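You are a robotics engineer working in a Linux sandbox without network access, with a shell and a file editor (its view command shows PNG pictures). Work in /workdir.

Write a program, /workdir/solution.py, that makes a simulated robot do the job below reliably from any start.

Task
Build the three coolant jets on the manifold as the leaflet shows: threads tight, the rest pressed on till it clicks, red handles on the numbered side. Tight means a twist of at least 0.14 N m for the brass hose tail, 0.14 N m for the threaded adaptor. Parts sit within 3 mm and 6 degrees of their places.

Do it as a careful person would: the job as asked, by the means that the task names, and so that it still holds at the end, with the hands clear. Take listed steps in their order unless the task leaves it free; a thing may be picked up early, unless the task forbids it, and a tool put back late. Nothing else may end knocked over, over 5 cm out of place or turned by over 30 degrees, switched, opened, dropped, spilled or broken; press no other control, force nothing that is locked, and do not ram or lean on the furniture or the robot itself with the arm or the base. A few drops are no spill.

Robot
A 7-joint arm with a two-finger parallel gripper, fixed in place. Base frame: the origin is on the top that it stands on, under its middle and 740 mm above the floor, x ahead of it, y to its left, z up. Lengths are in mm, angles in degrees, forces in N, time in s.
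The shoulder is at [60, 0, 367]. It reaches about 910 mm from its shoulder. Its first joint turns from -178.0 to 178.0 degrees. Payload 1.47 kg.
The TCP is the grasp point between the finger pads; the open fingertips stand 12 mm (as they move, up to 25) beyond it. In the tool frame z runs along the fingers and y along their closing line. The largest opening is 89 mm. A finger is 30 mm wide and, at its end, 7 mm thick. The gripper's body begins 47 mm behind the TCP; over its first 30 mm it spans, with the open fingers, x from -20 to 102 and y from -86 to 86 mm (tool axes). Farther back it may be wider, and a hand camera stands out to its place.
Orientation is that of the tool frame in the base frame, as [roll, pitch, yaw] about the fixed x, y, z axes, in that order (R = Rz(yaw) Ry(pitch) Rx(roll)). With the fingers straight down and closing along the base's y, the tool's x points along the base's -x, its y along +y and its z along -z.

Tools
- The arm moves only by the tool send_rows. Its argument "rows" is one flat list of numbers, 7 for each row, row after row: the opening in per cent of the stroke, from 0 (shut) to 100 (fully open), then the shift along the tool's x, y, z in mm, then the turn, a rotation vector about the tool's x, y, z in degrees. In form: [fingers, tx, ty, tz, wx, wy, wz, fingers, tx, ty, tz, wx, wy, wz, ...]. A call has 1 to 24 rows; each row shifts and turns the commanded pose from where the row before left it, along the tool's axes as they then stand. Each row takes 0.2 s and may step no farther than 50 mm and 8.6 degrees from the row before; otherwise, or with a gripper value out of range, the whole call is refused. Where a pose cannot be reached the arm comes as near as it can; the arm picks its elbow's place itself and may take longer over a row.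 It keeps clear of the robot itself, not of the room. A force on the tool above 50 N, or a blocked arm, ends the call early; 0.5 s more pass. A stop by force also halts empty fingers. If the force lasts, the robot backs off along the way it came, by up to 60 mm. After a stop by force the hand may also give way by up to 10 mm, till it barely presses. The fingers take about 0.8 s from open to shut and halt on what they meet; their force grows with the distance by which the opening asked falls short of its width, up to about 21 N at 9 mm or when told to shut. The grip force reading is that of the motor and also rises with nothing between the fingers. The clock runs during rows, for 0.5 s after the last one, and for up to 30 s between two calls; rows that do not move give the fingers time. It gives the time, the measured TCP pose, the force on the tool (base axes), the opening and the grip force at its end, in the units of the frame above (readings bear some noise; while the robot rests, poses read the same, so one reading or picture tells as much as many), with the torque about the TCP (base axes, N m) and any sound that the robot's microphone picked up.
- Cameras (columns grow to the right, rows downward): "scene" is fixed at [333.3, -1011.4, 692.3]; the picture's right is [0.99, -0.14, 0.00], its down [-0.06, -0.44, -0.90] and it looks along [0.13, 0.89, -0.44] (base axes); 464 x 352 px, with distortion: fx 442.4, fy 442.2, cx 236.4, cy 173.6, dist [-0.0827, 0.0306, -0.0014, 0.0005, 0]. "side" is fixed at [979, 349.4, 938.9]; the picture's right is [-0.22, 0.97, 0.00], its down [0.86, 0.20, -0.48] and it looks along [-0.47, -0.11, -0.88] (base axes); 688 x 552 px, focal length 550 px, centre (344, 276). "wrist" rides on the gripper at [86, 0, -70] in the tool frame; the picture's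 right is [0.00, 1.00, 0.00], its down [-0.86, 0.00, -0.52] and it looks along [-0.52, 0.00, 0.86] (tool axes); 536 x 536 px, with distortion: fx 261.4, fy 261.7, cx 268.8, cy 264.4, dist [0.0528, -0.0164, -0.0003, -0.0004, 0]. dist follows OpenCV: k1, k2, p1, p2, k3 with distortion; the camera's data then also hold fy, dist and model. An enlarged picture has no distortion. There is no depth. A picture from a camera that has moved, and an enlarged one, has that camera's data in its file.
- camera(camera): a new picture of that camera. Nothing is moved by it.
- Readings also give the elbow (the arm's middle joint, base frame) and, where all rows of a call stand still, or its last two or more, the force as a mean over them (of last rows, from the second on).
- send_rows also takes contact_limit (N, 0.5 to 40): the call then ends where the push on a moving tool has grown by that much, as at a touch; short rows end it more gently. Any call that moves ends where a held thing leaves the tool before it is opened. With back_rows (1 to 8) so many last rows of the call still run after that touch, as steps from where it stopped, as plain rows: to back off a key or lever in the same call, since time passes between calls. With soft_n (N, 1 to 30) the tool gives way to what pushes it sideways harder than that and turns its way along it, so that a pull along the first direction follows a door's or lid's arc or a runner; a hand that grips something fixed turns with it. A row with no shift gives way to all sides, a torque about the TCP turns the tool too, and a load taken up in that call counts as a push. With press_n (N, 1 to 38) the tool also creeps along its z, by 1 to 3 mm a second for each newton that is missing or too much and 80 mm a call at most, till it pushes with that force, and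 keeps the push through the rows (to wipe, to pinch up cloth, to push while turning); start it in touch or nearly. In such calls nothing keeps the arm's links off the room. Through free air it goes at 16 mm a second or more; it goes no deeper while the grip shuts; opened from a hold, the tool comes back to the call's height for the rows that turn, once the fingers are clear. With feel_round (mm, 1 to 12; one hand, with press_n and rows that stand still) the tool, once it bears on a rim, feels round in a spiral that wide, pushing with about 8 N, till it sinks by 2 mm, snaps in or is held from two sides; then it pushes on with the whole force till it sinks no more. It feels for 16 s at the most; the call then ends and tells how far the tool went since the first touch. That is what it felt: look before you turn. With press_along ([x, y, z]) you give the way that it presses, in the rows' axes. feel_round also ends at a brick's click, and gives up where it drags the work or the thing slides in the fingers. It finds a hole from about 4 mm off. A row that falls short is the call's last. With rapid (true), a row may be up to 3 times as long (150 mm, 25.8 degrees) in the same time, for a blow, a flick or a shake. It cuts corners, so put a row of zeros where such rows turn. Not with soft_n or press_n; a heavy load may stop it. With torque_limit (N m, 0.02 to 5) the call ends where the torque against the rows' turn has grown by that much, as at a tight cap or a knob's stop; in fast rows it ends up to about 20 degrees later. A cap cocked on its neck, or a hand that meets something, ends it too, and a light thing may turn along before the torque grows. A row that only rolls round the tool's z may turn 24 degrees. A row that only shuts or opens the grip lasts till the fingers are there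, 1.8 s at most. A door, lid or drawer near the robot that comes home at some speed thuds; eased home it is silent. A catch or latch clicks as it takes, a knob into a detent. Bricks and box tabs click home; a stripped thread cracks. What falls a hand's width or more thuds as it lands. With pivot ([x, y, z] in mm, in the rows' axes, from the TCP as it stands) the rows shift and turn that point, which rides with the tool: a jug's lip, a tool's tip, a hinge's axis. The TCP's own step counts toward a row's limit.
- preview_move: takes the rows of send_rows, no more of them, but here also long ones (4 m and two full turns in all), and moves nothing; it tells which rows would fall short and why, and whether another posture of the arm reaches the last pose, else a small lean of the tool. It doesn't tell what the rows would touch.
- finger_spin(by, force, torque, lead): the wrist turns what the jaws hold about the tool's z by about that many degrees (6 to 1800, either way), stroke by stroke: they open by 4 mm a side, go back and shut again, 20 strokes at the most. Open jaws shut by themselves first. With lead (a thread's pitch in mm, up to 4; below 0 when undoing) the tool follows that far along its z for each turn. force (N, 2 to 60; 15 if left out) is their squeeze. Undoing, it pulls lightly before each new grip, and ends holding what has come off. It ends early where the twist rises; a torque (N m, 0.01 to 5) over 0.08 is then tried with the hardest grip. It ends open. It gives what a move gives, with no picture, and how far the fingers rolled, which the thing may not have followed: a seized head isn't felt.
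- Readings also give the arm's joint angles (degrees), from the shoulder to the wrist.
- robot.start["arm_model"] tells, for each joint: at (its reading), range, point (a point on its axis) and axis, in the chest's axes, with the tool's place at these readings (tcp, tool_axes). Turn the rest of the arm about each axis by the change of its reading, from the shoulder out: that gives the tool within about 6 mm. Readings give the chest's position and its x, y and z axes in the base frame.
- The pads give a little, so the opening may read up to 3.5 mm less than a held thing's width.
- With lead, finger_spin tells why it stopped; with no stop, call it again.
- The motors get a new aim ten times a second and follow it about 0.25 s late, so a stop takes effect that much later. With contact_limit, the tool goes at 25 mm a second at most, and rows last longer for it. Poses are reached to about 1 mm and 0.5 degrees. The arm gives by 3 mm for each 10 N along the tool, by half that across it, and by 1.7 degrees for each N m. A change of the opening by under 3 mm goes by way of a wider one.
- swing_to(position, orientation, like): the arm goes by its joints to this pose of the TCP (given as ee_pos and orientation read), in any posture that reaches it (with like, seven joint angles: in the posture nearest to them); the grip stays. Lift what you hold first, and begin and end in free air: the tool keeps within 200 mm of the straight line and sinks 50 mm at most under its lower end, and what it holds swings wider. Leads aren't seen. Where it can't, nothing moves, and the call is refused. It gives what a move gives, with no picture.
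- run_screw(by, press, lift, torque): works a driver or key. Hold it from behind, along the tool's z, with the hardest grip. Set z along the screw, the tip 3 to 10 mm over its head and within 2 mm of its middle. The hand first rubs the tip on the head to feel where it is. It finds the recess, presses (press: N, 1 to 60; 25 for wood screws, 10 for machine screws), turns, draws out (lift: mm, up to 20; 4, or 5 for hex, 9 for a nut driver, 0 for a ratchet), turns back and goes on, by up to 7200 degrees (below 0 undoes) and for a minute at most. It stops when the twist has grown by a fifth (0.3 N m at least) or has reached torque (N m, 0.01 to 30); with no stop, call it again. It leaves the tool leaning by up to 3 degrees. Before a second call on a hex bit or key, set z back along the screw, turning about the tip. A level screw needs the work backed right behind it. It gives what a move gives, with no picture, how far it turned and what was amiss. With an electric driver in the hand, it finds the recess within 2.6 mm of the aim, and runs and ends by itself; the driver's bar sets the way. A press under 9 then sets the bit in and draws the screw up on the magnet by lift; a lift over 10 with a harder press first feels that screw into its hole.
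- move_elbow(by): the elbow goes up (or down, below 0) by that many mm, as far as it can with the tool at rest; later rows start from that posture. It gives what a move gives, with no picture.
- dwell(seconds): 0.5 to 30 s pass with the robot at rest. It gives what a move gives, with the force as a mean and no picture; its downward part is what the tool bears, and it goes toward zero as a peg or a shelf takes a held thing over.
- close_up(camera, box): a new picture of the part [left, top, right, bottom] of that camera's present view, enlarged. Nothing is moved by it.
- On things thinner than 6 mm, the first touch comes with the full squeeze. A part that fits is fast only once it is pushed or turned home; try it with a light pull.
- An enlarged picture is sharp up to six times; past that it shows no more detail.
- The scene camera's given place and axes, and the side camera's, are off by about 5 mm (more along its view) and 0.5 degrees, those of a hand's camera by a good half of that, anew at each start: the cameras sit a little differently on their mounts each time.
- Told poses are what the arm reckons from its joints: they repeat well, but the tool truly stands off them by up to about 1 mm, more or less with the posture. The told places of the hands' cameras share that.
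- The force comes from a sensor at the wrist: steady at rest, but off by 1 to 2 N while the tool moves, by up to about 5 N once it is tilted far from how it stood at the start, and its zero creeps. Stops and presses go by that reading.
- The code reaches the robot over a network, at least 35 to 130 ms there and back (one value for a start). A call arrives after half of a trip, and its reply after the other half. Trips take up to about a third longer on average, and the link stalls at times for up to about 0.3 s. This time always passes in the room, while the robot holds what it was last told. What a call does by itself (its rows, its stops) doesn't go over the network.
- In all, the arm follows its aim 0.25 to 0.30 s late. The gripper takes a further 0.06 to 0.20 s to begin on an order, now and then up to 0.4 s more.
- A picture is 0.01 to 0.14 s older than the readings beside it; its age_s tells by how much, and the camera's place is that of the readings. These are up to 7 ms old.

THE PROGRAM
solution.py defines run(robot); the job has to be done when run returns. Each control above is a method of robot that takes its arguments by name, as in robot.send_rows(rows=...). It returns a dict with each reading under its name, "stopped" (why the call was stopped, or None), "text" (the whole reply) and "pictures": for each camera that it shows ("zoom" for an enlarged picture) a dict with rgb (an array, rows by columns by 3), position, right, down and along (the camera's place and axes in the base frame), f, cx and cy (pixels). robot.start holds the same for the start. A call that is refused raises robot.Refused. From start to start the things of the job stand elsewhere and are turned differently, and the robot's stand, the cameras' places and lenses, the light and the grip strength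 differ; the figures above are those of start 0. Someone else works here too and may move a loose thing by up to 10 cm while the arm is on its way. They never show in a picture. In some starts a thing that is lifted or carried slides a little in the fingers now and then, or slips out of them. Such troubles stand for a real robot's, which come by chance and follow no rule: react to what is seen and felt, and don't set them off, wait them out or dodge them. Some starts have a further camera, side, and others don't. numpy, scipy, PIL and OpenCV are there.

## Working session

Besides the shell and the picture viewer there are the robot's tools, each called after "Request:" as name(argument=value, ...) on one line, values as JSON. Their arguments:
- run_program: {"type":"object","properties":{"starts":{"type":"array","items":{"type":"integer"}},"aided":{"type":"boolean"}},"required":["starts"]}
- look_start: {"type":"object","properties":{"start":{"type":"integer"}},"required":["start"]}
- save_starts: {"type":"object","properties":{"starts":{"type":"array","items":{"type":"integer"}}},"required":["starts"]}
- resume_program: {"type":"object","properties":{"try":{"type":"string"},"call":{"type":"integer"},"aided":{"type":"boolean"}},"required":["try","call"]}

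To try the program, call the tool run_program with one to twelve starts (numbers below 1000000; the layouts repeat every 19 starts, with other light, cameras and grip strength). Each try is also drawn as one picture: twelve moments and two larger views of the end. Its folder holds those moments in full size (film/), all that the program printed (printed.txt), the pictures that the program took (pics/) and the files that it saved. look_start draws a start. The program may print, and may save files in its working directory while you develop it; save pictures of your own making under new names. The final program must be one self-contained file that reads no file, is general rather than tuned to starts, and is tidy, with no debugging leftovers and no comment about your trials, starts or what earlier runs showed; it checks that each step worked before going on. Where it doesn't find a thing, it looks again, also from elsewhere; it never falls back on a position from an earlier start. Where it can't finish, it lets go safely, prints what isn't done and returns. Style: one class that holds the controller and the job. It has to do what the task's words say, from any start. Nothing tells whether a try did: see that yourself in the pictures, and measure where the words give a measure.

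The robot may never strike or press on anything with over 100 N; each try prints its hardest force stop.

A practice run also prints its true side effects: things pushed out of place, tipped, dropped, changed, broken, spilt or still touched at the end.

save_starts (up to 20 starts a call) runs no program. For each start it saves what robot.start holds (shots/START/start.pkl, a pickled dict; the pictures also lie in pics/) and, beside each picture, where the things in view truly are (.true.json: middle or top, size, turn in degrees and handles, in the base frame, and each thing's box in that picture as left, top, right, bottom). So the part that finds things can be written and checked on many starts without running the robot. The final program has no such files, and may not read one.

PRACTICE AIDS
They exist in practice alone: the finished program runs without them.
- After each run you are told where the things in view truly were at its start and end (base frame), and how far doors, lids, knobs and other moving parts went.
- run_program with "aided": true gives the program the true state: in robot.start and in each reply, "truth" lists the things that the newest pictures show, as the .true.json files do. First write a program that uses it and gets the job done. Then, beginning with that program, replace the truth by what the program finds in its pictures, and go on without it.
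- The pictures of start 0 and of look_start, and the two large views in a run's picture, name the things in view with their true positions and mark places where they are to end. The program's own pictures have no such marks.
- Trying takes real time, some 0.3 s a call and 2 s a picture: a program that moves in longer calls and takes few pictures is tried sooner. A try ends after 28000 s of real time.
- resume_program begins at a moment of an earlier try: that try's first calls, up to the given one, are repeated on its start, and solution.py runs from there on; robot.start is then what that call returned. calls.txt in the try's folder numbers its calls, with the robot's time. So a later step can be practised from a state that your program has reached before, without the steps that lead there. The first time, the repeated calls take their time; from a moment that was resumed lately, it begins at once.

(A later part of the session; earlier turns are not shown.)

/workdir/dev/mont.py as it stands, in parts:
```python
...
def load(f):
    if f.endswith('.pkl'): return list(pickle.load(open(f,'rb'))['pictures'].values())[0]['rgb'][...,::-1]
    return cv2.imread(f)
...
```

Request:
run_program(starts=[200,201,202,203,204,205,206,207,208,209,210,211])

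```text
start 200: the program ran to its end; ended at 1177 s after 628 calls; force stops 0; side effects: none; picture: runs/033_start200/film.png
truly, at the start (base frame, mm): brass hose tail middle [563.0, -361.0, 23.0], turned 134.0 degrees; threaded adaptor middle [746.0, -243.0, 18.0], turned 155.0 degrees; threaded adaptor middle [266.0, -163.0, 18.0], turned -93.0 degrees; threaded adaptor middle [611.0, -101.0, 18.0], turned 90.0 degrees; coolant valve middle [284.0, -361.0, 25.0], turned -163.0 degrees; coolant valve middle [184.0, -174.0, 25.0], turned -133.0 degrees; coolant valve middle [224.0, -296.0, 25.0], turned 100.0 degrees; long grey hose piece middle [481.0, -369.0, 26.0], turned 126.0 degrees; long grey hose piece middle [286.0, -262.0, 26.0], turned -13.0 degrees; long grey hose piece middle [62.0, -227.0, 26.0], turned -9.0 degrees; short green hose piece middle [474.0, -80.0, 16.0], turned -160.0 degrees; short green hose piece middle [724.0, -329.0, 16.0], turned 135.0 degrees; short green hose piece middle [527.0, -105.0, 16.0], turned 79.0 degrees; yellow nozzle middle [400.0, -124.0, 19.0], turned 125.0 degrees; yellow nozzle middle [776.0, -327.0, 19.0], turned 35.0 degrees; yellow nozzle middle [797.0, -263.0, 19.0], turned -156.0 degrees
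truly, at the end (base frame, mm): brass hose tail middle [340.0, -200.0, 49.0], turned -170.0 degrees; threaded adaptor middle [550.0, -200.0, 44.0], turned -171.0 degrees; threaded adaptor middle [410.0, -200.0, 44.0], turned 9.0 degrees; threaded adaptor middle [480.0, -200.0, 44.0], turned 124.0 degrees; coolant valve middle [410.0, -204.0, 76.0], turned 1.0 degrees; coolant valve middle [550.0, -205.0, 76.0], turned 1.0 degrees; coolant valve middle [480.0, -205.0, 76.0], turned 1.0 degrees; long grey hose piece middle [480.0, -200.0, 116.0], turned 81.0 degrees; long grey hose piece middle [410.0, -200.0, 116.0], turned -43.0 degrees; long grey hose piece middle [550.0, -200.0, 116.0], turned 40.0 degrees; short green hose piece middle [410.0, -200.0, 147.0], turned 124.0 degrees; short green hose piece middle [550.0, -200.0, 147.0], turned 54.0 degrees; short green hose piece middle [480.0, -200.0, 147.0], turned 4.0 degrees; yellow nozzle middle [410.0, -200.0, 171.0], turned 156.0 degrees; yellow nozzle middle [480.0, -200.0, 172.0], turned -30.0 degrees; yellow nozzle middle [550.0, -200.0, 171.0], turned 141.0 degrees
The three jets are built.

start 201: the program ran to its end; ended at 1086 s after 597 calls; force stops 0; side effects: none; picture: runs/033_start201/film.png
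truly, at the start (base frame, mm): brass hose tail middle [213.0, -190.0, 23.0], turned 122.0 degrees; threaded adaptor middle [687.0, -225.0, 18.0], turned -22.0 degrees; threaded adaptor middle [806.0, -138.0, 18.0], turned -110.0 degrees; threaded adaptor middle [645.0, -165.0, 18.0], turned -94.0 degrees; coolant valve middle [418.0, -280.0, 25.0], turned -42.0 degrees; coolant valve middle [60.0, -142.0, 25.0], turned 94.0 degrees; coolant valve middle [257.0, -253.0, 25.0], turned -7.0 degrees; long grey hose piece middle [237.0, -57.0, 26.0], turned 95.0 degrees; long grey hose piece middle [520.0, -44.0, 26.0], turned -119.0 degrees; long grey hose piece middle [349.0, 9.0, 26.0], turned 80.0 degrees; short green hose piece middle [493.0, 16.0, 16.0], turned -33.0 degrees; short green hose piece middle [636.0, -68.0, 16.0], turned -150.0 degrees; short green hose piece middle [713.0, -132.0, 16.0], turned 147.0 degrees; yellow nozzle middle [575.0, -2.0, 19.0], turned -92.0 degrees; yellow nozzle middle [722.0, -13.0, 19.0], turned -59.0 degrees; yellow nozzle middle [843.0, -238.0, 19.0], turned 44.0 degrees
truly, at the end (base frame, mm): brass hose tail middle [340.0, -100.0, 49.0], turned -160.0 degrees; threaded adaptor middle [480.0, -100.0, 44.0], turned 22.0 degrees; threaded adaptor middle [550.0, -100.0, 44.0], turned -36.0 degrees; threaded adaptor middle [410.0, -100.0, 44.0], turned -37.0 degrees; coolant valve middle [410.0, -104.0, 76.0], turned -1.0 degrees; coolant valve middle [550.0, -105.0, 76.0], turned 1.0 degrees; coolant valve middle [480.0, -105.0, 76.0], turned 1.0 degrees; long grey hose piece middle [550.0, -100.0, 116.0], turned 56.0 degrees; long grey hose piece middle [410.0, -100.0, 116.0], turned -119.0 degrees; long grey hose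 piece middle [480.0, -100.0, 116.0], turned -10.0 degrees; short green hose piece middle [410.0, -100.0, 147.0], turned -124.0 degrees; short green hose piece middle [480.0, -100.0, 147.0], turned 135.0 degrees; short green hose piece middle [550.0, -100.0, 147.0], turned 71.0 degrees; yellow nozzle middle [410.0, -100.0, 171.0], turned 178.0 degrees; yellow nozzle middle [480.0, -100.0, 171.0], turned -149.0 degrees; yellow nozzle middle [550.0, -100.0, 171.0], turned 1.0 degrees
The three jets are built.

start 202: the program ran to its end; ended at 668 s after 351 calls; force stops 1, the hardest at 50 N; side effects: none; picture: runs/033_start202/film.png
truly, at the start (base frame, mm): brass hose tail middle [518.0, 160.0, 23.0], turned 59.0 degrees; threaded adaptor middle [598.0, 241.0, 18.0], turned -107.0 degrees; threaded adaptor middle [470.0, 284.0, 24.0], turned -133.0 degrees; threaded adaptor middle [246.0, 35.0, 18.0], turned -176.0 degrees; coolant valve middle [157.0, 109.0, 25.0], turned -33.0 degrees; coolant valve middle [303.0, -45.0, 25.0], turned 125.0 degrees; coolant valve middle [201.0, 182.0, 25.0], turned 111.0 degrees; long grey hose piece middle [150.0, -140.0, 26.0], turned -17.0 degrees; long grey hose piece middle [216.0, -62.0, 26.0], turned 31.0 degrees; long grey hose piece middle [341.0, -7.0, 26.0], turned -71.0 degrees; short green hose piece middle [534.0, 258.0, 16.0], turned -46.0 degrees; short green hose piece middle [420.0, 523.0, 16.0], turned 20.0 degrees; short green hose piece middle [717.0, 391.0, 16.0], turned -12.0 degrees; yellow nozzle middle [619.0, 331.0, 19.0], turned -71.0 degrees; yellow nozzle middle [445.0, 46.0, 19.0], turned 65.0 degrees; yellow nozzle middle [529.0, 348.0, 19.0], turned -145.0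 degrees
truly, at the end (base frame, mm): brass hose tail middle [276.0, 134.0, 49.0], turned -165.0 degrees; threaded adaptor middle [424.0, 283.0, 44.0], turned -46.0 degrees; threaded adaptor middle [375.0, 233.0, 44.0], turned -47.0 degrees; threaded adaptor middle [325.0, 184.0, 44.0], turned -47.0 degrees; coolant valve middle [157.0, 109.0, 25.0], turned -33.0 degrees; coolant valve middle [303.0, -45.0, 25.0], turned 125.0 degrees; coolant valve middle [207.0, 236.0, 25.0], turned 88.0 degrees; long grey hose piece middle [150.0, -140.0, 26.0], turned -17.0 degrees; long grey hose piece middle [216.0, -62.0, 26.0], turned 31.0 degrees; long grey hose piece middle [341.0, -7.0, 26.0], turned -71.0 degrees; short green hose piece middle [534.0, 258.0, 16.0], turned -46.0 degrees; short green hose piece middle [420.0, 523.0, 16.0], turned 20.0 degrees; short green hose piece middle [717.0, 391.0, 16.0], turned -12.0 degrees; yellow nozzle middle [619.0, 331.0, 19.0], turned -71.0 degrees; yellow nozzle middle [445.0, 46.0, 19.0], turned 65.0 degrees; yellow nozzle middle [529.0, 348.0, 19.0], turned -145.0 degrees
Trying again, as the hand was stopped: it fell short.
Trying again, as the hand was stopped: stopped in row 2: the arm was blocked (arm near the robot's body); the commanded pose is now the measured one.
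Trying again, as swing_to was refused: it found no way there; nothing moved.
Trying again, as swing_to was refused: it found no way there; nothing moved.
Trying again, as swing_to was refused: it found no way there; nothing moved.
Trying again, as swing_to was refused: it found no way there; nothing moved.
Trying again, as swing_to was refused: it found no way there; nothing moved.
Trying again, as swing_to was refused: it found no way there; nothing moved.
Trying again, as swing_to was refused: it found no way there; nothing moved.
Trying again, as swing_to was refused: it found no way there; nothing moved.
Trying again, as swing_to was refused: it found no way there; nothing moved.
Trying again, as swing_to was refused: it found no way there; nothing moved.
Trying again, as swing_to was refused: it found no way there; nothing moved.
Not done: the coolant valve at port 1, and all that follows.

start 203: the program ran to its end; ended at 1083 s after 608 calls; force stops 0; side effects: none; picture: runs/033_start203/film.png
truly, at the start (base frame, mm): brass hose tail middle [75.0, -287.0, 23.0], turned 81.0 degrees; threaded adaptor middle [123.0, -358.0, 18.0], turned 61.0 degrees; threaded adaptor middle [96.0, -427.0, 18.0], turned 42.0 degrees; threaded adaptor middle [113.0, -219.0, 18.0], turned -2.0 degrees; coolant valve middle [355.0, -709.0, 25.0], turned 174.0 degrees; coolant valve middle [236.0, -567.0, 25.0], turned 134.0 degrees; coolant valve middle [192.0, -674.0, 25.0], turned -138.0 degrees; long grey hose piece middle [306.0, -212.0, 26.0], turned 11.0 degrees; long grey hose piece middle [164.0, -590.0, 26.0], turned 86.0 degrees; long grey hose piece middle [373.0, -526.0, 26.0], turned 37.0 degrees; short green hose piece middle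 [169.0, -56.0, 16.0], turned -28.0 degrees; short green hose piece middle [263.0, -93.0, 16.0], turned 22.0 degrees; short green hose piece middle [389.0, -131.0, 16.0], turned -97.0 degrees; yellow nozzle middle [153.0, 45.0, 19.0], turned -142.0 degrees; yellow nozzle middle [334.0, -89.0, 19.0], turned -79.0 degrees; yellow nozzle middle [236.0, -21.0, 19.0], turned 34.0 degrees
truly, at the end (base frame, mm): brass hose tail middle [200.0, -460.0, 49.0], turned 149.0 degrees; threaded adaptor middle [200.0, -390.0, 44.0], turned 147.0 degrees; threaded adaptor middle [200.0, -250.0, 44.0], turned 90.0 degrees; threaded adaptor middle [200.0, -320.0, 44.0], turned 28.0 degrees; coolant valve middle [204.0, -250.0, 76.0], turned 89.0 degrees; coolant valve middle [204.0, -390.0, 76.0], turned 89.0 degrees; coolant valve middle [204.0, -320.0, 76.0], turned 89.0 degrees; long grey hose piece middle [200.0, -320.0, 116.0], turned 11.0 degrees; long grey hose piece middle [200.0, -390.0, 116.0], turned 161.0 degrees; long grey hose piece middle [200.0, -250.0, 116.0], turned 97.0 degrees; short green hose piece middle [200.0, -320.0, 147.0], turned 19.0 degrees; short green hose piece middle [200.0, -390.0, 147.0], turned 32.0 degrees; short green hose piece middle [200.0, -250.0, 147.0], turned -81.0 degrees; yellow nozzle middle [200.0, -250.0, 171.0], turned -153.0 degrees; yellow nozzle middle [200.0, -390.0, 171.0], turned -64.0 degrees; yellow nozzle middle [200.0, -320.0, 171.0], turned 37.0 degrees
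The three jets are built.

start 204: the program ran to its end; ended at 1411 s after 735 calls; force stops 0; side effects: none; picture: runs/033_start204/film.png
truly, at the start (base frame, mm): brass hose tail middle [253.0, -147.0, 23.0], turned 119.0 degrees; threaded adaptor middle [275.0, -310.0, 18.0], turned 104.0 degrees; threaded adaptor middle [653.0, -339.0, 18.0], turned 4.0 degrees; threaded adaptor middle [188.0, -299.0, 18.0], turned 124.0 degrees; coolant valve middle [151.0, -208.0, 25.0], turned 173.0 degrees; coolant valve middle [435.0, -104.0, 25.0], turned -68.0 degrees; coolant valve middle [49.0, -214.0, 25.0], turned -68.0 degrees; long grey hose piece middle [328.0, -152.0, 26.0], turned 76.0 degrees; long grey hose piece middle [255.0, -371.0, 26.0], turned -142.0 degrees; long grey hose piece middle [105.0, -284.0, 26.0], turned -38.0 degrees; short green hose piece middle [784.0, -125.0, 16.0], turned 89.0 degrees; short green hose piece middle [523.0, -369.0, 16.0], turned 153.0 degrees; short green hose piece middle [721.0, -250.0, 16.0], turned 159.0 degrees; yellow nozzle middle [383.0, -88.0, 19.0], turned -77.0 degrees; yellow nozzle middle [757.0, -190.0, 19.0], turned -129.0 degrees; yellow nozzle middle [627.0, -107.0, 19.0], turned 83.0 degrees
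truly, at the end (base frame, mm): brass hose tail middle [340.0, -200.0, 49.0], turned -169.0 degrees; threaded adaptor middle [410.0, -200.0, 44.0], turned -113.0 degrees; threaded adaptor middle [480.0, -200.0, 44.0], turned -169.0 degrees; threaded adaptor middle [550.0, -200.0, 44.0], turned -172.0 degrees; coolant valve middle [480.0, -205.0, 76.0], turned -1.0 degrees; coolant valve middle [410.0, -204.0, 76.0], turned 1.0 degrees; coolant valve middle [550.0, -205.0, 76.0], turned 0.0 degrees; long grey hose piece middle [410.0, -200.0, 116.0], turned 67.0 degrees; long grey hose piece middle [480.0, -200.0, 116.0], turned -172.0 degrees; long grey hose piece middle [550.0, -200.0, 116.0], turned -37.0 degrees; short green hose piece middle [550.0, -200.0, 147.0], turned 8.0 degrees; short green hose piece middle [410.0, -200.0, 147.0], turned 107.0 degrees; short green hose piece middle [480.0, -200.0, 147.0], turned 99.0 degrees; yellow nozzle middle [410.0, -200.0, 171.0], turned -152.0 degrees; yellow nozzle middle [480.0, -200.0, 171.0], turned 155.0 degrees; yellow nozzle middle [550.0, -200.0, 171.0], turned 8.0 degrees
Trying again, as the threaded adaptor slipped out of the fingers.
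Trying again, as the threaded adaptor did not stay in its place.
Trying again, as the threaded adaptor slipped out of the fingers.
Trying again, as the threaded adaptor slipped out of the fingers.
The three jets are built.

start 205: the program ran to its end; ended at 1049 s after 599 calls; force stops 0; side effects: none; picture: runs/033_start205/film.png
truly, at the start (base frame, mm): brass hose tail middle [169.0, -255.0, 23.0], turned 34.0 degrees; threaded adaptor middle [525.0, -134.0, 24.0], turned -111.0 degrees; threaded adaptor middle [492.0, 7.0, 18.0], turned -164.0 degrees; threaded adaptor middle [738.0, -164.0, 18.0], turned -178.0 degrees; coolant valve middle [413.0, 17.0, 25.0], turned -106.0 degrees; coolant valve middle [341.0, -11.0, 25.0], turned -99.0 degrees; coolant valve middle [193.0, -198.0, 25.0], turned -53.0 degrees; long grey hose piece middle [280.0, -236.0, 26.0], turned 139.0 degrees; long grey hose piece middle [184.0, -111.0, 26.0], turned 1.0 degrees; long grey hose piece middle [491.0, -261.0, 26.0], turned -155.0 degrees; short green hose piece middle [681.0, -183.0, 16.0], turned -79.0 degrees; short green hose piece middle [582.0, -277.0, 16.0], turned -71.0 degrees; short green hose piece middle [685.0, -241.0, 16.0], turned -105.0 degrees; yellow nozzle middle [834.0, -248.0, 19.0], turned -109.0 degrees; yellow nozzle middle [686.0, -105.0, 19.0], turned 25.0 degrees; yellow nozzle middle [819.0, 50.0, 19.0], turned 4.0 degrees
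truly, at the end (base frame, mm): brass hose tail middle [340.0, -100.0, 49.0], turned -162.0 degrees; threaded adaptor middle [480.0, -100.0, 44.0], turned -156.0 degrees; threaded adaptor middle [410.0, -100.0, 44.0], turned -96.0 degrees; threaded adaptor middle [550.0, -100.0, 44.0], turned -158.0 degrees; coolant valve middle [480.0, -105.0, 76.0], turned 0.0 degrees; coolant valve middle [410.0, -104.0, 76.0], turned 1.0 degrees; coolant valve middle [550.0, -105.0, 76.0], turned 1.0 degrees; long grey hose piece middle [480.0, -100.0, 116.0], turned 94.0 degrees; long grey hose piece middle [550.0, -100.0, 116.0], turned -39.0 degrees; long grey hose piece middle [410.0, -100.0, 116.0], turned 145.0 degrees; short green hose piece middle [480.0, -100.0, 147.0], turned -139.0 degrees; short green hose piece middle [410.0, -100.0, 147.0], turned -130.0 degrees; short green hose piece middle [550.0, -100.0, 147.0], turned -164.0 degrees; yellow nozzle middle [550.0, -100.0, 171.0], turned -137.0 degrees; yellow nozzle middle [410.0, -100.0, 171.0], turned -61.0 degrees; yellow nozzle middle [480.0, -100.0, 171.0], turned -83.0 degrees
Trying again, as a yellow nozzle is no longer where it was.
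The three jets are built.

start 206: the program ran to its end; ended at 1197 s after 640 calls; force stops 0; side effects: none; picture: runs/033_start206/film.png
truly, at the start (base frame, mm): brass hose tail middle [463.0, -84.0, 23.0], turned 109.0 degrees; threaded adaptor middle [385.0, -131.0, 18.0], turned 113.0 degrees; threaded adaptor middle [661.0, -286.0, 18.0], turned 107.0 degrees; threaded adaptor middle [249.0, -197.0, 18.0], turned -31.0 degrees; coolant valve middle [535.0, -383.0, 25.0], turned 68.0 degrees; coolant valve middle [163.0, -197.0, 25.0], turned -65.0 degrees; coolant valve middle [41.0, -313.0, 25.0], turned 113.0 degrees; long grey hose piece middle [549.0, -100.0, 26.0], turned -99.0 degrees; long grey hose piece middle [301.0, -362.0, 26.0], turned 154.0 degrees; long grey hose piece middle [64.0, -218.0, 26.0], turned -165.0 degrees; short green hose piece middle [418.0, -361.0, 16.0], turned -71.0 degrees; short green hose piece middle [605.0, -142.0, 16.0], turned -53.0 degrees; short green hose piece middle [701.0, -363.0, 16.0], turned 26.0 degrees; yellow nozzle middle [699.0, -119.0, 19.0], turned 94.0 degrees; yellow nozzle middle [754.0, -353.0, 19.0], turned -39.0 degrees; yellow nozzle middle [815.0, -82.0, 19.0], turned 18.0 degrees
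truly, at the end (base frame, mm): brass hose tail middle [340.0, -200.0, 49.0], turned -170.0 degrees; threaded adaptor middle [410.0, -200.0, 44.0], turned -109.0 degrees; threaded adaptor middle [480.0, -200.0, 44.0], turned 133.0 degrees; threaded adaptor middle [550.0, -200.0, 44.0], turned 73.0 degrees; coolant valve middle [410.0, -204.0, 76.0], turned 1.0 degrees; coolant valve middle [480.0, -205.0, 76.0], turned 1.0 degrees; coolant valve middle [550.0, -205.0, 76.0], turned 1.0 degrees; long grey hose piece middle [410.0, -200.0, 116.0], turned -173.0 degrees; long grey hose piece middle [480.0, -200.0, 116.0], turned 124.0 degrees; long grey hose piece middle [550.0, -200.0, 116.0], turned -166.0 degrees; short green hose piece middle [410.0, -200.0, 147.0], turned -101.0 degrees; short green hose piece middle [480.0, -200.0, 147.0], turned -53.0 degrees; short green hose piece middle [550.0, -200.0, 147.0], turned -55.0 degrees; yellow nozzle middle [410.0, -200.0, 172.0], turned 19.0 degrees; yellow nozzle middle [480.0, -200.0, 171.0], turned -103.0 degrees; yellow nozzle middle [550.0, -200.0, 171.0], turned -17.0 degrees
Trying again, as the coolant valve slipped out of the fingers.
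Trying again, as the yellow nozzle slipped out of the fingers.
The three jets are built.

start 207: the program ran to its end; ended at 1331 s after 712 calls; force stops 0; side effects: none; picture: runs/033_start207/film.png
truly, at the start (base frame, mm): brass hose tail middle [343.0, -183.0, 23.0], turned 84.0 degrees; threaded adaptor middle [728.0, -72.0, 18.0], turned -4.0 degrees; threaded adaptor middle [498.0, -182.0, 18.0], turned 106.0 degrees; threaded adaptor middle [405.0, -172.0, 18.0], turned 40.0 degrees; coolant valve middle [272.0, -167.0, 25.0], turned -80.0 degrees; coolant valve middle [207.0, -91.0, 25.0], turned -55.0 degrees; coolant valve middle [191.0, 120.0, 25.0], turned 7.0 degrees; long grey hose piece middle [215.0, 16.0, 26.0], turned -42.0 degrees; long grey hose piece middle [271.0, -25.0, 26.0], turned -157.0 degrees; long grey hose piece middle [129.0, -174.0, 26.0], turned -16.0 degrees; short green hose piece middle [776.0, -175.0, 16.0], turned -102.0 degrees; short green hose piece middle [506.0, 99.0, 16.0], turned -81.0 degrees; short green hose piece middle [821.0, 34.0, 16.0], turned -2.0 degrees; yellow nozzle middle [649.0, -52.0, 19.0], turned 152.0 degrees; yellow nozzle middle [647.0, 3.0, 19.0], turned 161.0 degrees; yellow nozzle middle [649.0, -108.0, 19.0], turned 43.0 degrees
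truly, at the end (base frame, mm): brass hose tail middle [340.0, 0.0, 49.0], turned -143.0 degrees; threaded adaptor middle [550.0, 0.0, 44.0], turned 39.0 degrees; threaded adaptor middle [480.0, 0.0, 44.0], turned 158.0 degrees; threaded adaptor middle [410.0, 0.0, 44.0], turned 75.0 degrees; coolant valve middle [480.0, -5.0, 76.0], turned 0.0 degrees; coolant valve middle [410.0, -4.0, 76.0], turned 1.0 degrees; coolant valve middle [550.0, -5.0, 76.0], turned 0.0 degrees; long grey hose piece middle [480.0, 0.0, 116.0], turned -106.0 degrees; long grey hose piece middle [410.0, 0.0, 116.0], turned 124.0 degrees; long grey hose piece middle [550.0, 0.0, 116.0], turned -37.0 degrees; short green hose piece middle [550.0, 0.0, 147.0], turned -145.0 degrees; short green hose piece middle [410.0, 0.0, 147.0], turned 174.0 degrees; short green hose piece middle [480.0, 0.0, 147.0], turned -86.0 degrees; yellow nozzle middle [480.0, 0.0, 171.0], turned 107.0 degrees; yellow nozzle middle [410.0, 0.0, 172.0], turned 116.0 degrees; yellow nozzle middle [550.0, 0.0, 171.0], turned -32.0 degrees
Trying again, as the coolant valve slipped out of the fingers.
Trying again, as the coolant valve slipped out of the fingers.
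Trying again, as the short green hose piece slipped out of the fingers.
The three jets are built.

start 208: the program ran to its end; ended at 1395 s after 682 calls; force stops 0; side effects: none; picture: runs/033_start208/film.png
truly, at the start (base frame, mm): brass hose tail middle [303.0, 233.0, 23.0], turned -19.0 degrees; threaded adaptor middle [346.0, 198.0, 18.0], turned -132.0 degrees; threaded adaptor middle [671.0, 224.0, 18.0], turned 160.0 degrees; threaded adaptor middle [778.0, 417.0, 18.0], turned -178.0 degrees; coolant valve middle [413.0, -13.0, 25.0], turned -161.0 degrees; coolant valve middle [210.0, 107.0, 25.0], turned 68.0 degrees; coolant valve middle [183.0, -161.0, 25.0], turned -149.0 degrees; long grey hose piece middle [326.0, -10.0, 26.0], turned 82.0 degrees; long grey hose piece middle [201.0, 0.0, 26.0], turned 113.0 degrees; long grey hose piece middle [252.0, 154.0, 26.0], turned -160.0 degrees; short green hose piece middle [631.0, 578.0, 16.0], turned -153.0 degrees; short green hose piece middle [634.0, 188.0, 16.0], turned 76.0 degrees; short green hose piece middle [572.0, 104.0, 16.0], turned -132.0 degrees; yellow nozzle middle [551.0, 496.0, 19.0], turned -50.0 degrees; yellow nozzle middle [578.0, 360.0, 19.0], turned 11.0 degrees; yellow nozzle middle [637.0, 274.0, 19.0], turned 51.0 degrees
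truly, at the end (base frame, mm): brass hose tail middle [346.0, 134.0, 49.0], turned 69.0 degrees; threaded adaptor middle [396.0, 184.0, 44.0], turned 8.0 degrees; threaded adaptor middle [445.0, 233.0, 44.0], turned -115.0 degrees; threaded adaptor middle [495.0, 283.0, 44.0], turned -175.0 degrees; coolant valve middle [399.0, 181.0, 76.0], turned 45.0 degrees; coolant valve middle [449.0, 230.0, 76.0], turned 45.0 degrees; coolant valve middle [498.0, 280.0, 76.0], turned 45.0 degrees; long grey hose piece middle [396.0, 184.0, 116.0], turned 37.0 degrees; long grey hose piece middle [445.0, 233.0, 116.0], turned 68.0 degrees; long grey hose piece middle [495.0, 283.0, 116.0], turned 101.0 degrees; short green hose piece middle [495.0, 283.0, 147.0], turned 114.0 degrees; short green hose piece middle [445.0, 233.0, 147.0], turned 16.0 degrees; short green hose piece middle [396.0, 184.0, 147.0], turned 168.0 degrees; yellow nozzle middle [495.0, 283.0, 171.0], turned -140.0 degrees; yellow nozzle middle [396.0, 184.0, 172.0], turned -64.0 degrees; yellow nozzle middle [445.0, 233.0, 171.0], turned -9.0 degrees
Trying again, as the threaded adaptor slipped out of the fingers.
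The three jets are built.

start 209: the program ran to its end; ended at 1310 s after 678 calls; force stops 0; side effects: none; picture: runs/033_start209/film.png
truly, at the start (base frame, mm): brass hose tail middle [272.0, 298.0, 23.0], turned -43.0 degrees; threaded adaptor middle [488.0, 112.0, 18.0], turned 27.0 degrees; threaded adaptor middle [224.0, -17.0, 18.0], turned 42.0 degrees; threaded adaptor middle [722.0, 423.0, 18.0], turned -60.0 degrees; coolant valve middle [372.0, 303.0, 25.0], turned 23.0 degrees; coolant valve middle [243.0, 76.0, 25.0], turned 172.0 degrees; coolant valve middle [357.0, 38.0, 25.0], turned 20.0 degrees; long grey hose piece middle [248.0, 228.0, 26.0], turned -33.0 degrees; long grey hose piece middle [164.0, -104.0, 26.0], turned -154.0 degrees; long grey hose piece middle [282.0, 21.0, 26.0], turned -132.0 degrees; short green hose piece middle [564.0, 328.0, 16.0], turned 102.0 degrees; short green hose piece middle [585.0, 448.0, 16.0], turned -13.0 degrees; short green hose piece middle [547.0, 551.0, 16.0], turned 122.0 degrees; yellow nozzle middle [506.0, 402.0, 19.0], turned 159.0 degrees; yellow nozzle middle [646.0, 463.0, 19.0], turned -15.0 degrees; yellow nozzle middle [671.0, 292.0, 19.0], turned 113.0 degrees
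truly, at the end (base frame, mm): brass hose tail middle [311.0, 170.0, 49.0], turned 76.0 degrees; threaded adaptor middle [361.0, 219.0, 44.0], turned 133.0 degrees; threaded adaptor middle [410.0, 269.0, 44.0], turned 132.0 degrees; threaded adaptor middle [460.0, 318.0, 44.0], turned 14.0 degrees; coolant valve middle [463.0, 315.0, 76.0], turned 46.0 degrees; coolant valve middle [413.0, 266.0, 76.0], turned 47.0 degrees; coolant valve middle [364.0, 216.0, 76.0], turned 46.0 degrees; long grey hose piece middle [361.0, 219.0, 116.0], turned -108.0 degrees; long grey hose piece middle [460.0, 318.0, 116.0], turned -179.0 degrees; long grey hose piece middle [410.0, 269.0, 116.0], turned 69.0 degrees; short green hose piece middle [361.0, 219.0, 147.0], turned 27.0 degrees; short green hose piece middle [410.0, 269.0, 147.0], turned -87.0 degrees; short green hose piece middle [460.0, 318.0, 147.0], turned 35.0 degrees; yellow nozzle middle [360.0, 219.0, 171.0], turned 84.0 degrees; yellow nozzle middle [459.0, 318.0, 170.0], turned -96.0 degrees; yellow nozzle middle [410.0, 269.0, 171.0], turned 53.0 degrees
Trying again, as a brass hose tail is no longer where it was.
The three jets are built.

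start 210: the program ran to its end; ended at 1254 s after 644 calls; force stops 0; side effects: none; picture: runs/033_start210/film.png
truly, at the start (base frame, mm): brass hose tail middle [337.0, -35.0, 23.0], turned 7.0 degrees; threaded adaptor middle [604.0, 75.0, 18.0], turned 88.0 degrees; threaded adaptor middle [341.0, 76.0, 24.0], turned 0.0 degrees; threaded adaptor middle [706.0, 326.0, 18.0], turned -155.0 degrees; coolant valve middle [371.0, 260.0, 25.0], turned -90.0 degrees; coolant valve middle [261.0, 33.0, 25.0], turned 167.0 degrees; coolant valve middle [228.0, -179.0, 25.0], turned -124.0 degrees; long grey hose piece middle [382.0, 25.0, 26.0], turned -51.0 degrees; long grey hose piece middle [390.0, -58.0, 26.0], turned -69.0 degrees; long grey hose piece middle [439.0, -20.0, 26.0], turned -83.0 degrees; short green hose piece middle [653.0, 282.0, 16.0], turned 22.0 degrees; short green hose piece middle [411.0, 215.0, 16.0], turned 166.0 degrees; short green hose piece middle [492.0, 381.0, 16.0], turned 18.0 degrees; yellow nozzle middle [632.0, 205.0, 19.0], turned -168.0 degrees; yellow nozzle middle [755.0, 228.0, 19.0], turned 12.0 degrees; yellow nozzle middle [556.0, 450.0, 19.0], turned 88.0 degrees
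truly, at the end (base frame, mm): brass hose tail middle [382.0, 99.0, 49.0], turned 121.0 degrees; threaded adaptor middle [481.0, 198.0, 44.0], turned -177.0 degrees; threaded adaptor middle [431.0, 149.0, 44.0], turned 65.0 degrees; threaded adaptor middle [530.0, 248.0, 44.0], turned -60.0 degrees; coolant valve middle [434.0, 146.0, 76.0], turned 46.0 degrees; coolant valve middle [484.0, 195.0, 76.0], turned 45.0 degrees; coolant valve middle [533.0, 245.0, 76.0], turned 45.0 degrees; long grey hose piece middle [431.0, 149.0, 116.0], turned 89.0 degrees; long grey hose piece middle [530.0, 248.0, 116.0], turned -99.0 degrees; long grey hose piece middle [481.0, 198.0, 116.0], turned -116.0 degrees; short green hose piece middle [530.0, 248.0, 147.0], turned -51.0 degrees; short green hose piece middle [431.0, 149.0, 147.0], turned 166.0 degrees; short green hose piece middle [481.0, 198.0, 147.0], turned -57.0 degrees; yellow nozzle middle [431.0, 149.0, 172.0], turned 117.0 degrees; yellow nozzle middle [530.0, 248.0, 171.0], turned -47.0 degrees; yellow nozzle middle [481.0, 198.0, 171.0], turned 13.0 degrees
Trying again, as the long grey hose piece slipped out of the fingers.
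The three jets are built.

start 211: the program ran to its end; ended at 973 s after 518 calls; force stops 0; side effects: none; picture: runs/033_start211/film.png
truly, at the start (base frame, mm): brass hose tail middle [193.0, -214.0, 23.0], turned 1.0 degrees; threaded adaptor middle [509.0, -119.0, 18.0], turned 103.0 degrees; threaded adaptor middle [508.0, -366.0, 18.0], turned -146.0 degrees; threaded adaptor middle [719.0, -147.0, 18.0], turned -22.0 degrees; coolant valve middle [174.0, -155.0, 25.0], turned 124.0 degrees; coolant valve middle [182.0, -312.0, 25.0], turned -164.0 degrees; coolant valve middle [277.0, -359.0, 25.0], turned 21.0 degrees; long grey hose piece middle [423.0, -249.0, 26.0], turned 138.0 degrees; long grey hose piece middle [372.0, -365.0, 26.0], turned 126.0 degrees; long grey hose piece middle [271.0, -213.0, 26.0], turned -4.0 degrees; short green hose piece middle [365.0, -114.0, 16.0], turned -37.0 degrees; short green hose piece middle [663.0, -162.0, 16.0], turned -24.0 degrees; short green hose piece middle [775.0, -55.0, 16.0], turned 65.0 degrees; yellow nozzle middle [686.0, -245.0, 19.0], turned 165.0 degrees; yellow nozzle middle [457.0, -113.0, 19.0], turned -60.0 degrees; yellow nozzle middle [596.0, -264.0, 19.0], turned 127.0 degrees
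truly, at the end (base frame, mm): brass hose tail middle [340.0, -200.0, 49.0], turned 130.0 degrees; threaded adaptor middle [410.0, -200.0, 44.0], turned 129.0 degrees; threaded adaptor middle [480.0, -200.0, 44.0], turned -52.0 degrees; threaded adaptor middle [550.0, -200.0, 44.0], turned 10.0 degrees; coolant valve middle [480.0, -205.0, 76.0], turned 0.0 degrees; coolant valve middle [550.0, -205.0, 76.0], turned 1.0 degrees; coolant valve middle [410.0, -204.0, 76.0], turned 0.0 degrees; long grey hose piece middle [550.0, -200.0, 116.0], turned 144.0 degrees; long grey hose piece middle [480.0, -200.0, 116.0], turned 96.0 degrees; long grey hose piece middle [410.0, -200.0, 116.0], turned -49.0 degrees; short green hose piece middle [410.0, -200.0, 147.0], turned -97.0 degrees; short green hose piece middle [608.0, -204.0, 15.0], turned -70.0 degrees; short green hose piece middle [775.0, -55.0, 16.0], turned 65.0 degrees; yellow nozzle middle [686.0, -245.0, 19.0], turned 165.0 degrees; yellow nozzle middle [457.0, -113.0, 19.0], turned -60.0 degrees; yellow nozzle middle [596.0, -264.0, 19.0], turned 127.0 degrees
Trying again, as the short green hose piece slipped out of the fingers.
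Trying again, as a short green hose piece is no longer where it was.
Trying again, as a short green hose piece is no longer where it was.
Trying again, as a short green hose piece is no longer where it was.
Trying again, as a short green hose piece is no longer where it was.
Trying again, as a short green hose piece is no longer where it was.
Trying again, as a short green hose piece is no longer where it was.
Trying again, as a short green hose piece is no longer where it was.
Trying again, as a short green hose piece is no longer where it was.
Trying again, as a short green hose piece is no longer where it was.
Trying again, as a short green hose piece is no longer where it was.
Trying again, as a short green hose piece is no longer where it was.
Not done: the short green hose piece at port 2, and all that follows.
```

```bash
cd /workdir; tail -32 runs/033_start202/calls.txt | cut -c1-260; ls runs/033_start202/pics | tail -5; ls runs/033_start211/pics | tail -60 | grep png | tr '\n' ' '
```

```text
309 637.0 s send_rows
310 637.0 s preview_move
311 637.1 s preview_move
312 637.2 s preview_move
313 637.3 s preview_move
314 637.3 s preview_move
315 637.4 s preview_move
316 638.3 s send_rows
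317 638.4 s preview_move
318 638.5 s preview_move
319 638.5 s preview_move
320 638.6 s preview_move
321 638.7 s preview_move
322 638.7 s preview_move
323 639.6 s send_rows
324 639.7 s preview_move
325 639.8 s preview_move
326 639.8 s preview_move
327 639.9 s preview_move
328 640.0 s preview_move
329 640.1 s preview_move
330 640.7 s preview_move
331 645.1 s send_rows
332 645.2 s close_up
333 658.3 s send_rows
334 660.1 s send_rows
335 661.3 s send_rows
336 663.3 s send_rows
337 664.4 s send_rows
338 666.6 s send_rows
339 666.6 s preview_move
340 668.2 s send_rows
280_zoom.png
284_zoom.json
284_zoom.png
385_zoom.json
385_zoom.png
407_zoom.png 410_zoom.png 419_zoom.png 433_zoom.png 436_zoom.png 444_zoom.png 458_zoom.png 461_zoom.png 474_zoom.png 478_zoom.png 483_zoom.png 486_zoom.png 491_zoom.png 495_zoom.png 501_zoom.png 504_zoom.png 509_zoom.png 512_zoom.png 517_zoom.png 520_zoom.png 526_zoom.png 529_zoom.png 534_zoom.png 537_zoom.png 542_zoom.png 545_zoom.png 551_zoom.png 554_zoom.png 559_zoom.png 562_zoom.png 
```

View /workdir/runs/033_start202/film.png

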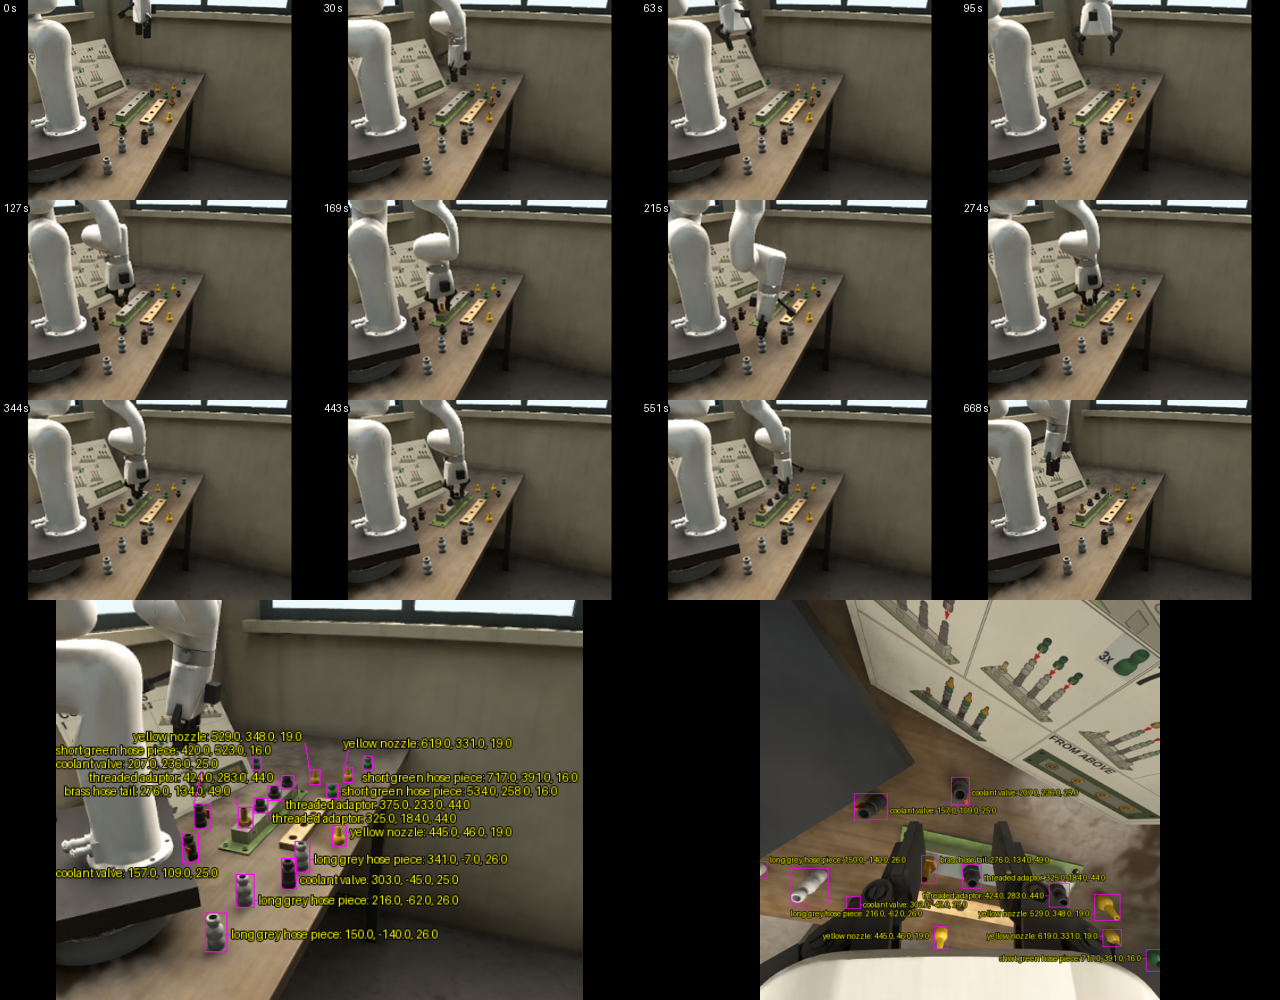

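```bash
cd /workdir; head -3 runs/033_start202/calls.txt; sed -n 262,310p runs/033_start202/calls.txt | awk '{printf "%s %s %s | ", $1,$2,$4}'; echo; ls runs/033_start202; ls runs/033_start202/pics | grep png | tail -8; for n in 280 284 385; do python -c "
import json;j=json.load(open('runs/033_start202/pics/${n}_zoom.json'));print({k:v for k,v in j.items() if k in ('position','along','right')})"; done; sed -n '/valve 1/,/valve 2/p' runs/032_start126/log.txt | cut -c1-200;  sed -n '/valve 1/,/valve 2/p' runs/031_start107/log.txt | cut -c1-200; cd dev; cat mont.py | head -20; python - <<'E'
import cv2,numpy as np
ims=[cv2.resize(cv2.imread('/workdir/runs/033_start211/pics/%d_zoom.png'%n),(400,400)) for n in (474,478,483,486,491,495,501,504)]
cv2.imwrite('/workdir/m1.png',np.vstack([np.hstack(ims[:4]),np.hstack(ims[4:])]))
E
```

```text
1 6.6 s swing_to
2 6.7 s preview_move
3 9.3 s send_rows
262 627.8 preview_move | 263 627.9 preview_move | 264 628.0 preview_move | 265 628.0 preview_move | 266 628.1 preview_move | 267 629.0 send_rows | 268 629.1 preview_move | 269 629.1 preview_move | 270 629.2 preview_move | 271 629.3 preview_move | 272 629.4 preview_move | 273 629.4 preview_move | 274 630.3 send_rows | 275 630.4 preview_move | 276 630.5 preview_move | 277 630.5 preview_move | 278 630.6 preview_move | 279 630.7 preview_move | 280 630.7 preview_move | 281 631.6 send_rows | 282 631.7 preview_move | 283 631.8 preview_move | 284 631.8 preview_move | 285 631.9 preview_move | 286 632.0 preview_move | 287 632.0 preview_move | 288 632.9 send_rows | 289 633.0 preview_move | 290 633.1 preview_move | 291 633.1 preview_move | 292 633.2 preview_move | 293 633.3 preview_move | 294 633.4 preview_move | 295 634.3 send_rows | 296 634.4 preview_move | 297 634.5 preview_move | 298 634.5 preview_move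 | 299 634.6 preview_move | 300 634.7 preview_move | 301 634.8 preview_move | 302 635.6 send_rows | 303 635.7 preview_move | 304 635.8 preview_move | 305 635.9 preview_move | 306 635.9 preview_move | 307 636.0 preview_move | 308 636.1 preview_move | 309 637.0 send_rows | 310 637.0 preview_move | 
calls.txt
film
film.png
pics
printed.txt
solution.py
232_zoom.png
241_zoom.png
246_zoom.png
272_zoom.png
275_zoom.png
280_zoom.png
284_zoom.png
385_zoom.png
{'position': [119.9, 191.6, 191.8], 'right': [0.1416, 0.9899, 0.002], 'along': [0.3287, -0.0451, -0.9434]}
{'position': [282.1, 211.1, 156.7], 'right': [0.3312, -0.9436, -0.0003], 'along': [-0.6428, -0.2253, -0.7323]}
{'position': [132.9, 276.8, 192.6], 'right': [0.5125, 0.8587, 0.0009], 'along': [0.2842, -0.1687, -0.9438]}
== coolant valve 1 #222 t=628 real=1665
 pick v31 #230 [158.7 111.9  -0. ] 0.7 err [-0.2 -0.   0.2] yaw -33/-33.0 tilt 0.0/0 | pose [206.7 -24. ] gt -24 RELAY gap 22.8 foot [-0.6  0.1 43. ]
 held v32 0.67 moved [-1.2  0.   2.5] J [35, 1, 25, 163, 115, 12, 38] err [ 0.5  3.7 -2.4] yaw -152/-151.0 tilt 3.1/0
 put #237 [222.4 258.    0. ]
    swing_to [ 32. -17.  25. 162.  67.  22.  89.] -> [ 36. -21.   0. 139.   0.  52.  -0.] [12.9, -34.0, 659.0] t 686.2
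 pick v33 #248 [222.7 254.2   0. ] 0.75 err [ 1.  -0.7  0.2] yaw -151/-151.0 tilt 0.0/0 | pose [-61.3   0. ] gt 0 direct gap 22.8 foot [ 0.4 -0.  40.1]
 held v34 0.74 moved [-0.2  0.2  0.5] J [36, -2, -2, 159, 0, 23, 79] err [-1.   0.8 -0.1] yaw 45/46.0 tilt 0.3/0
   #261 send_r [325.0, 184.3, 91.2] [-0.7, 1.6, 1.5] 22.8 ['heard: snap']
  push True 9 peak [1.6 2.1] at [-0.  -0.4 -0.4] left [-0.1  0.5  0. ]
 top v35 #265 (array([0. , 0.1, 0.4]), 'err [-0.2  0.6  0.7] yaw 45/45.0 tilt 0.1/0')
== coolant valve 2 #265 t=721 real=1837
== coolant valve 1 #252 t=612 real=894
 pick v40 #260 [159.5 112.4   0. ] 0.59 err [0.6 1.4 0.2] yaw -33/-33.0 tilt 0.0/0 | pose [206.8 -24. ] gt -24 RELAY gap 22.8 foot [ 2.1  0.  45.7]
 held v41 0.55 moved [-0.7 -0.2  1.1] J [47, 62, 6, 58, -15, 84, -20] err [ 0.2 -0.2  0.2] yaw 15/16.0 tilt 0.6/0
 put #268 [468.8 417.7   0. ]
 pick v42 #276 [299.5 -48.2   0. ] 0.71 err [-0.7 -1.1  0.2] yaw 126/125.0 tilt 0.0/0 | pose [216.2   0. ] gt 0 direct gap 22.8 foot [ 0.2 -0.  40.9]
 held v43 0.70 moved [ 0.4 -0.2 -0.5] J [32, -2, 3, 159, 0, 23, 80] err [0.4 0.4 0.9] yaw 45/44.0 tilt 0.5/0
   #288 send_r [325.8, 184.4, 91.9] [2.1, -0.3, 2.4] 22.8 ['heard: snap']
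  push True 9 peak [2.2 3.8] at [ 0.8 -0.2  0.5] left [ 0.1 -0.5  3.8]
 top v44 #292 (array([-0.3, -0.3,  0.4]), 'err [0.4 0.3 0.6] yaw 45/44.0 tilt 0.3/0')
== coolant valve 2 #292 t=692 real=1003
import sys,cv2,pickle,numpy as np
def load(f):
    if f.endswith('.pkl'): return list(pickle.load(open(f,'rb'))['pictures'].values())[0]['rgb'][...,::-1]
    return cv2.imread(f)
def mont(ims,n,s,out='/workdir/m1.png'):
    L=[]
    for i in ims:
        k=s/max(i.shape[:2]); j=cv2.resize(np.ascontiguousarray(i),None,fx=k,fy=k,interpolation=cv2.INTER_AREA)[:s,:s]; L.append(j)
    h=max(j.shape[0] for j in L); w=max(j.shape[1] for j in L)
    o=np.zeros((h*(-(-len(L)//n)),w*n,3),np.uint8)
    for k,j in enumerate(L): o[k//n*h:k//n*h+j.shape[0],k%n*w:k%n*w+j.shape[1]]=j
    cv2.imwrite(out,o)
if __name__=='__main__': mont([load(f) for f in sys.argv[3:]],int(sys.argv[1]),int(sys.argv[2]))
```

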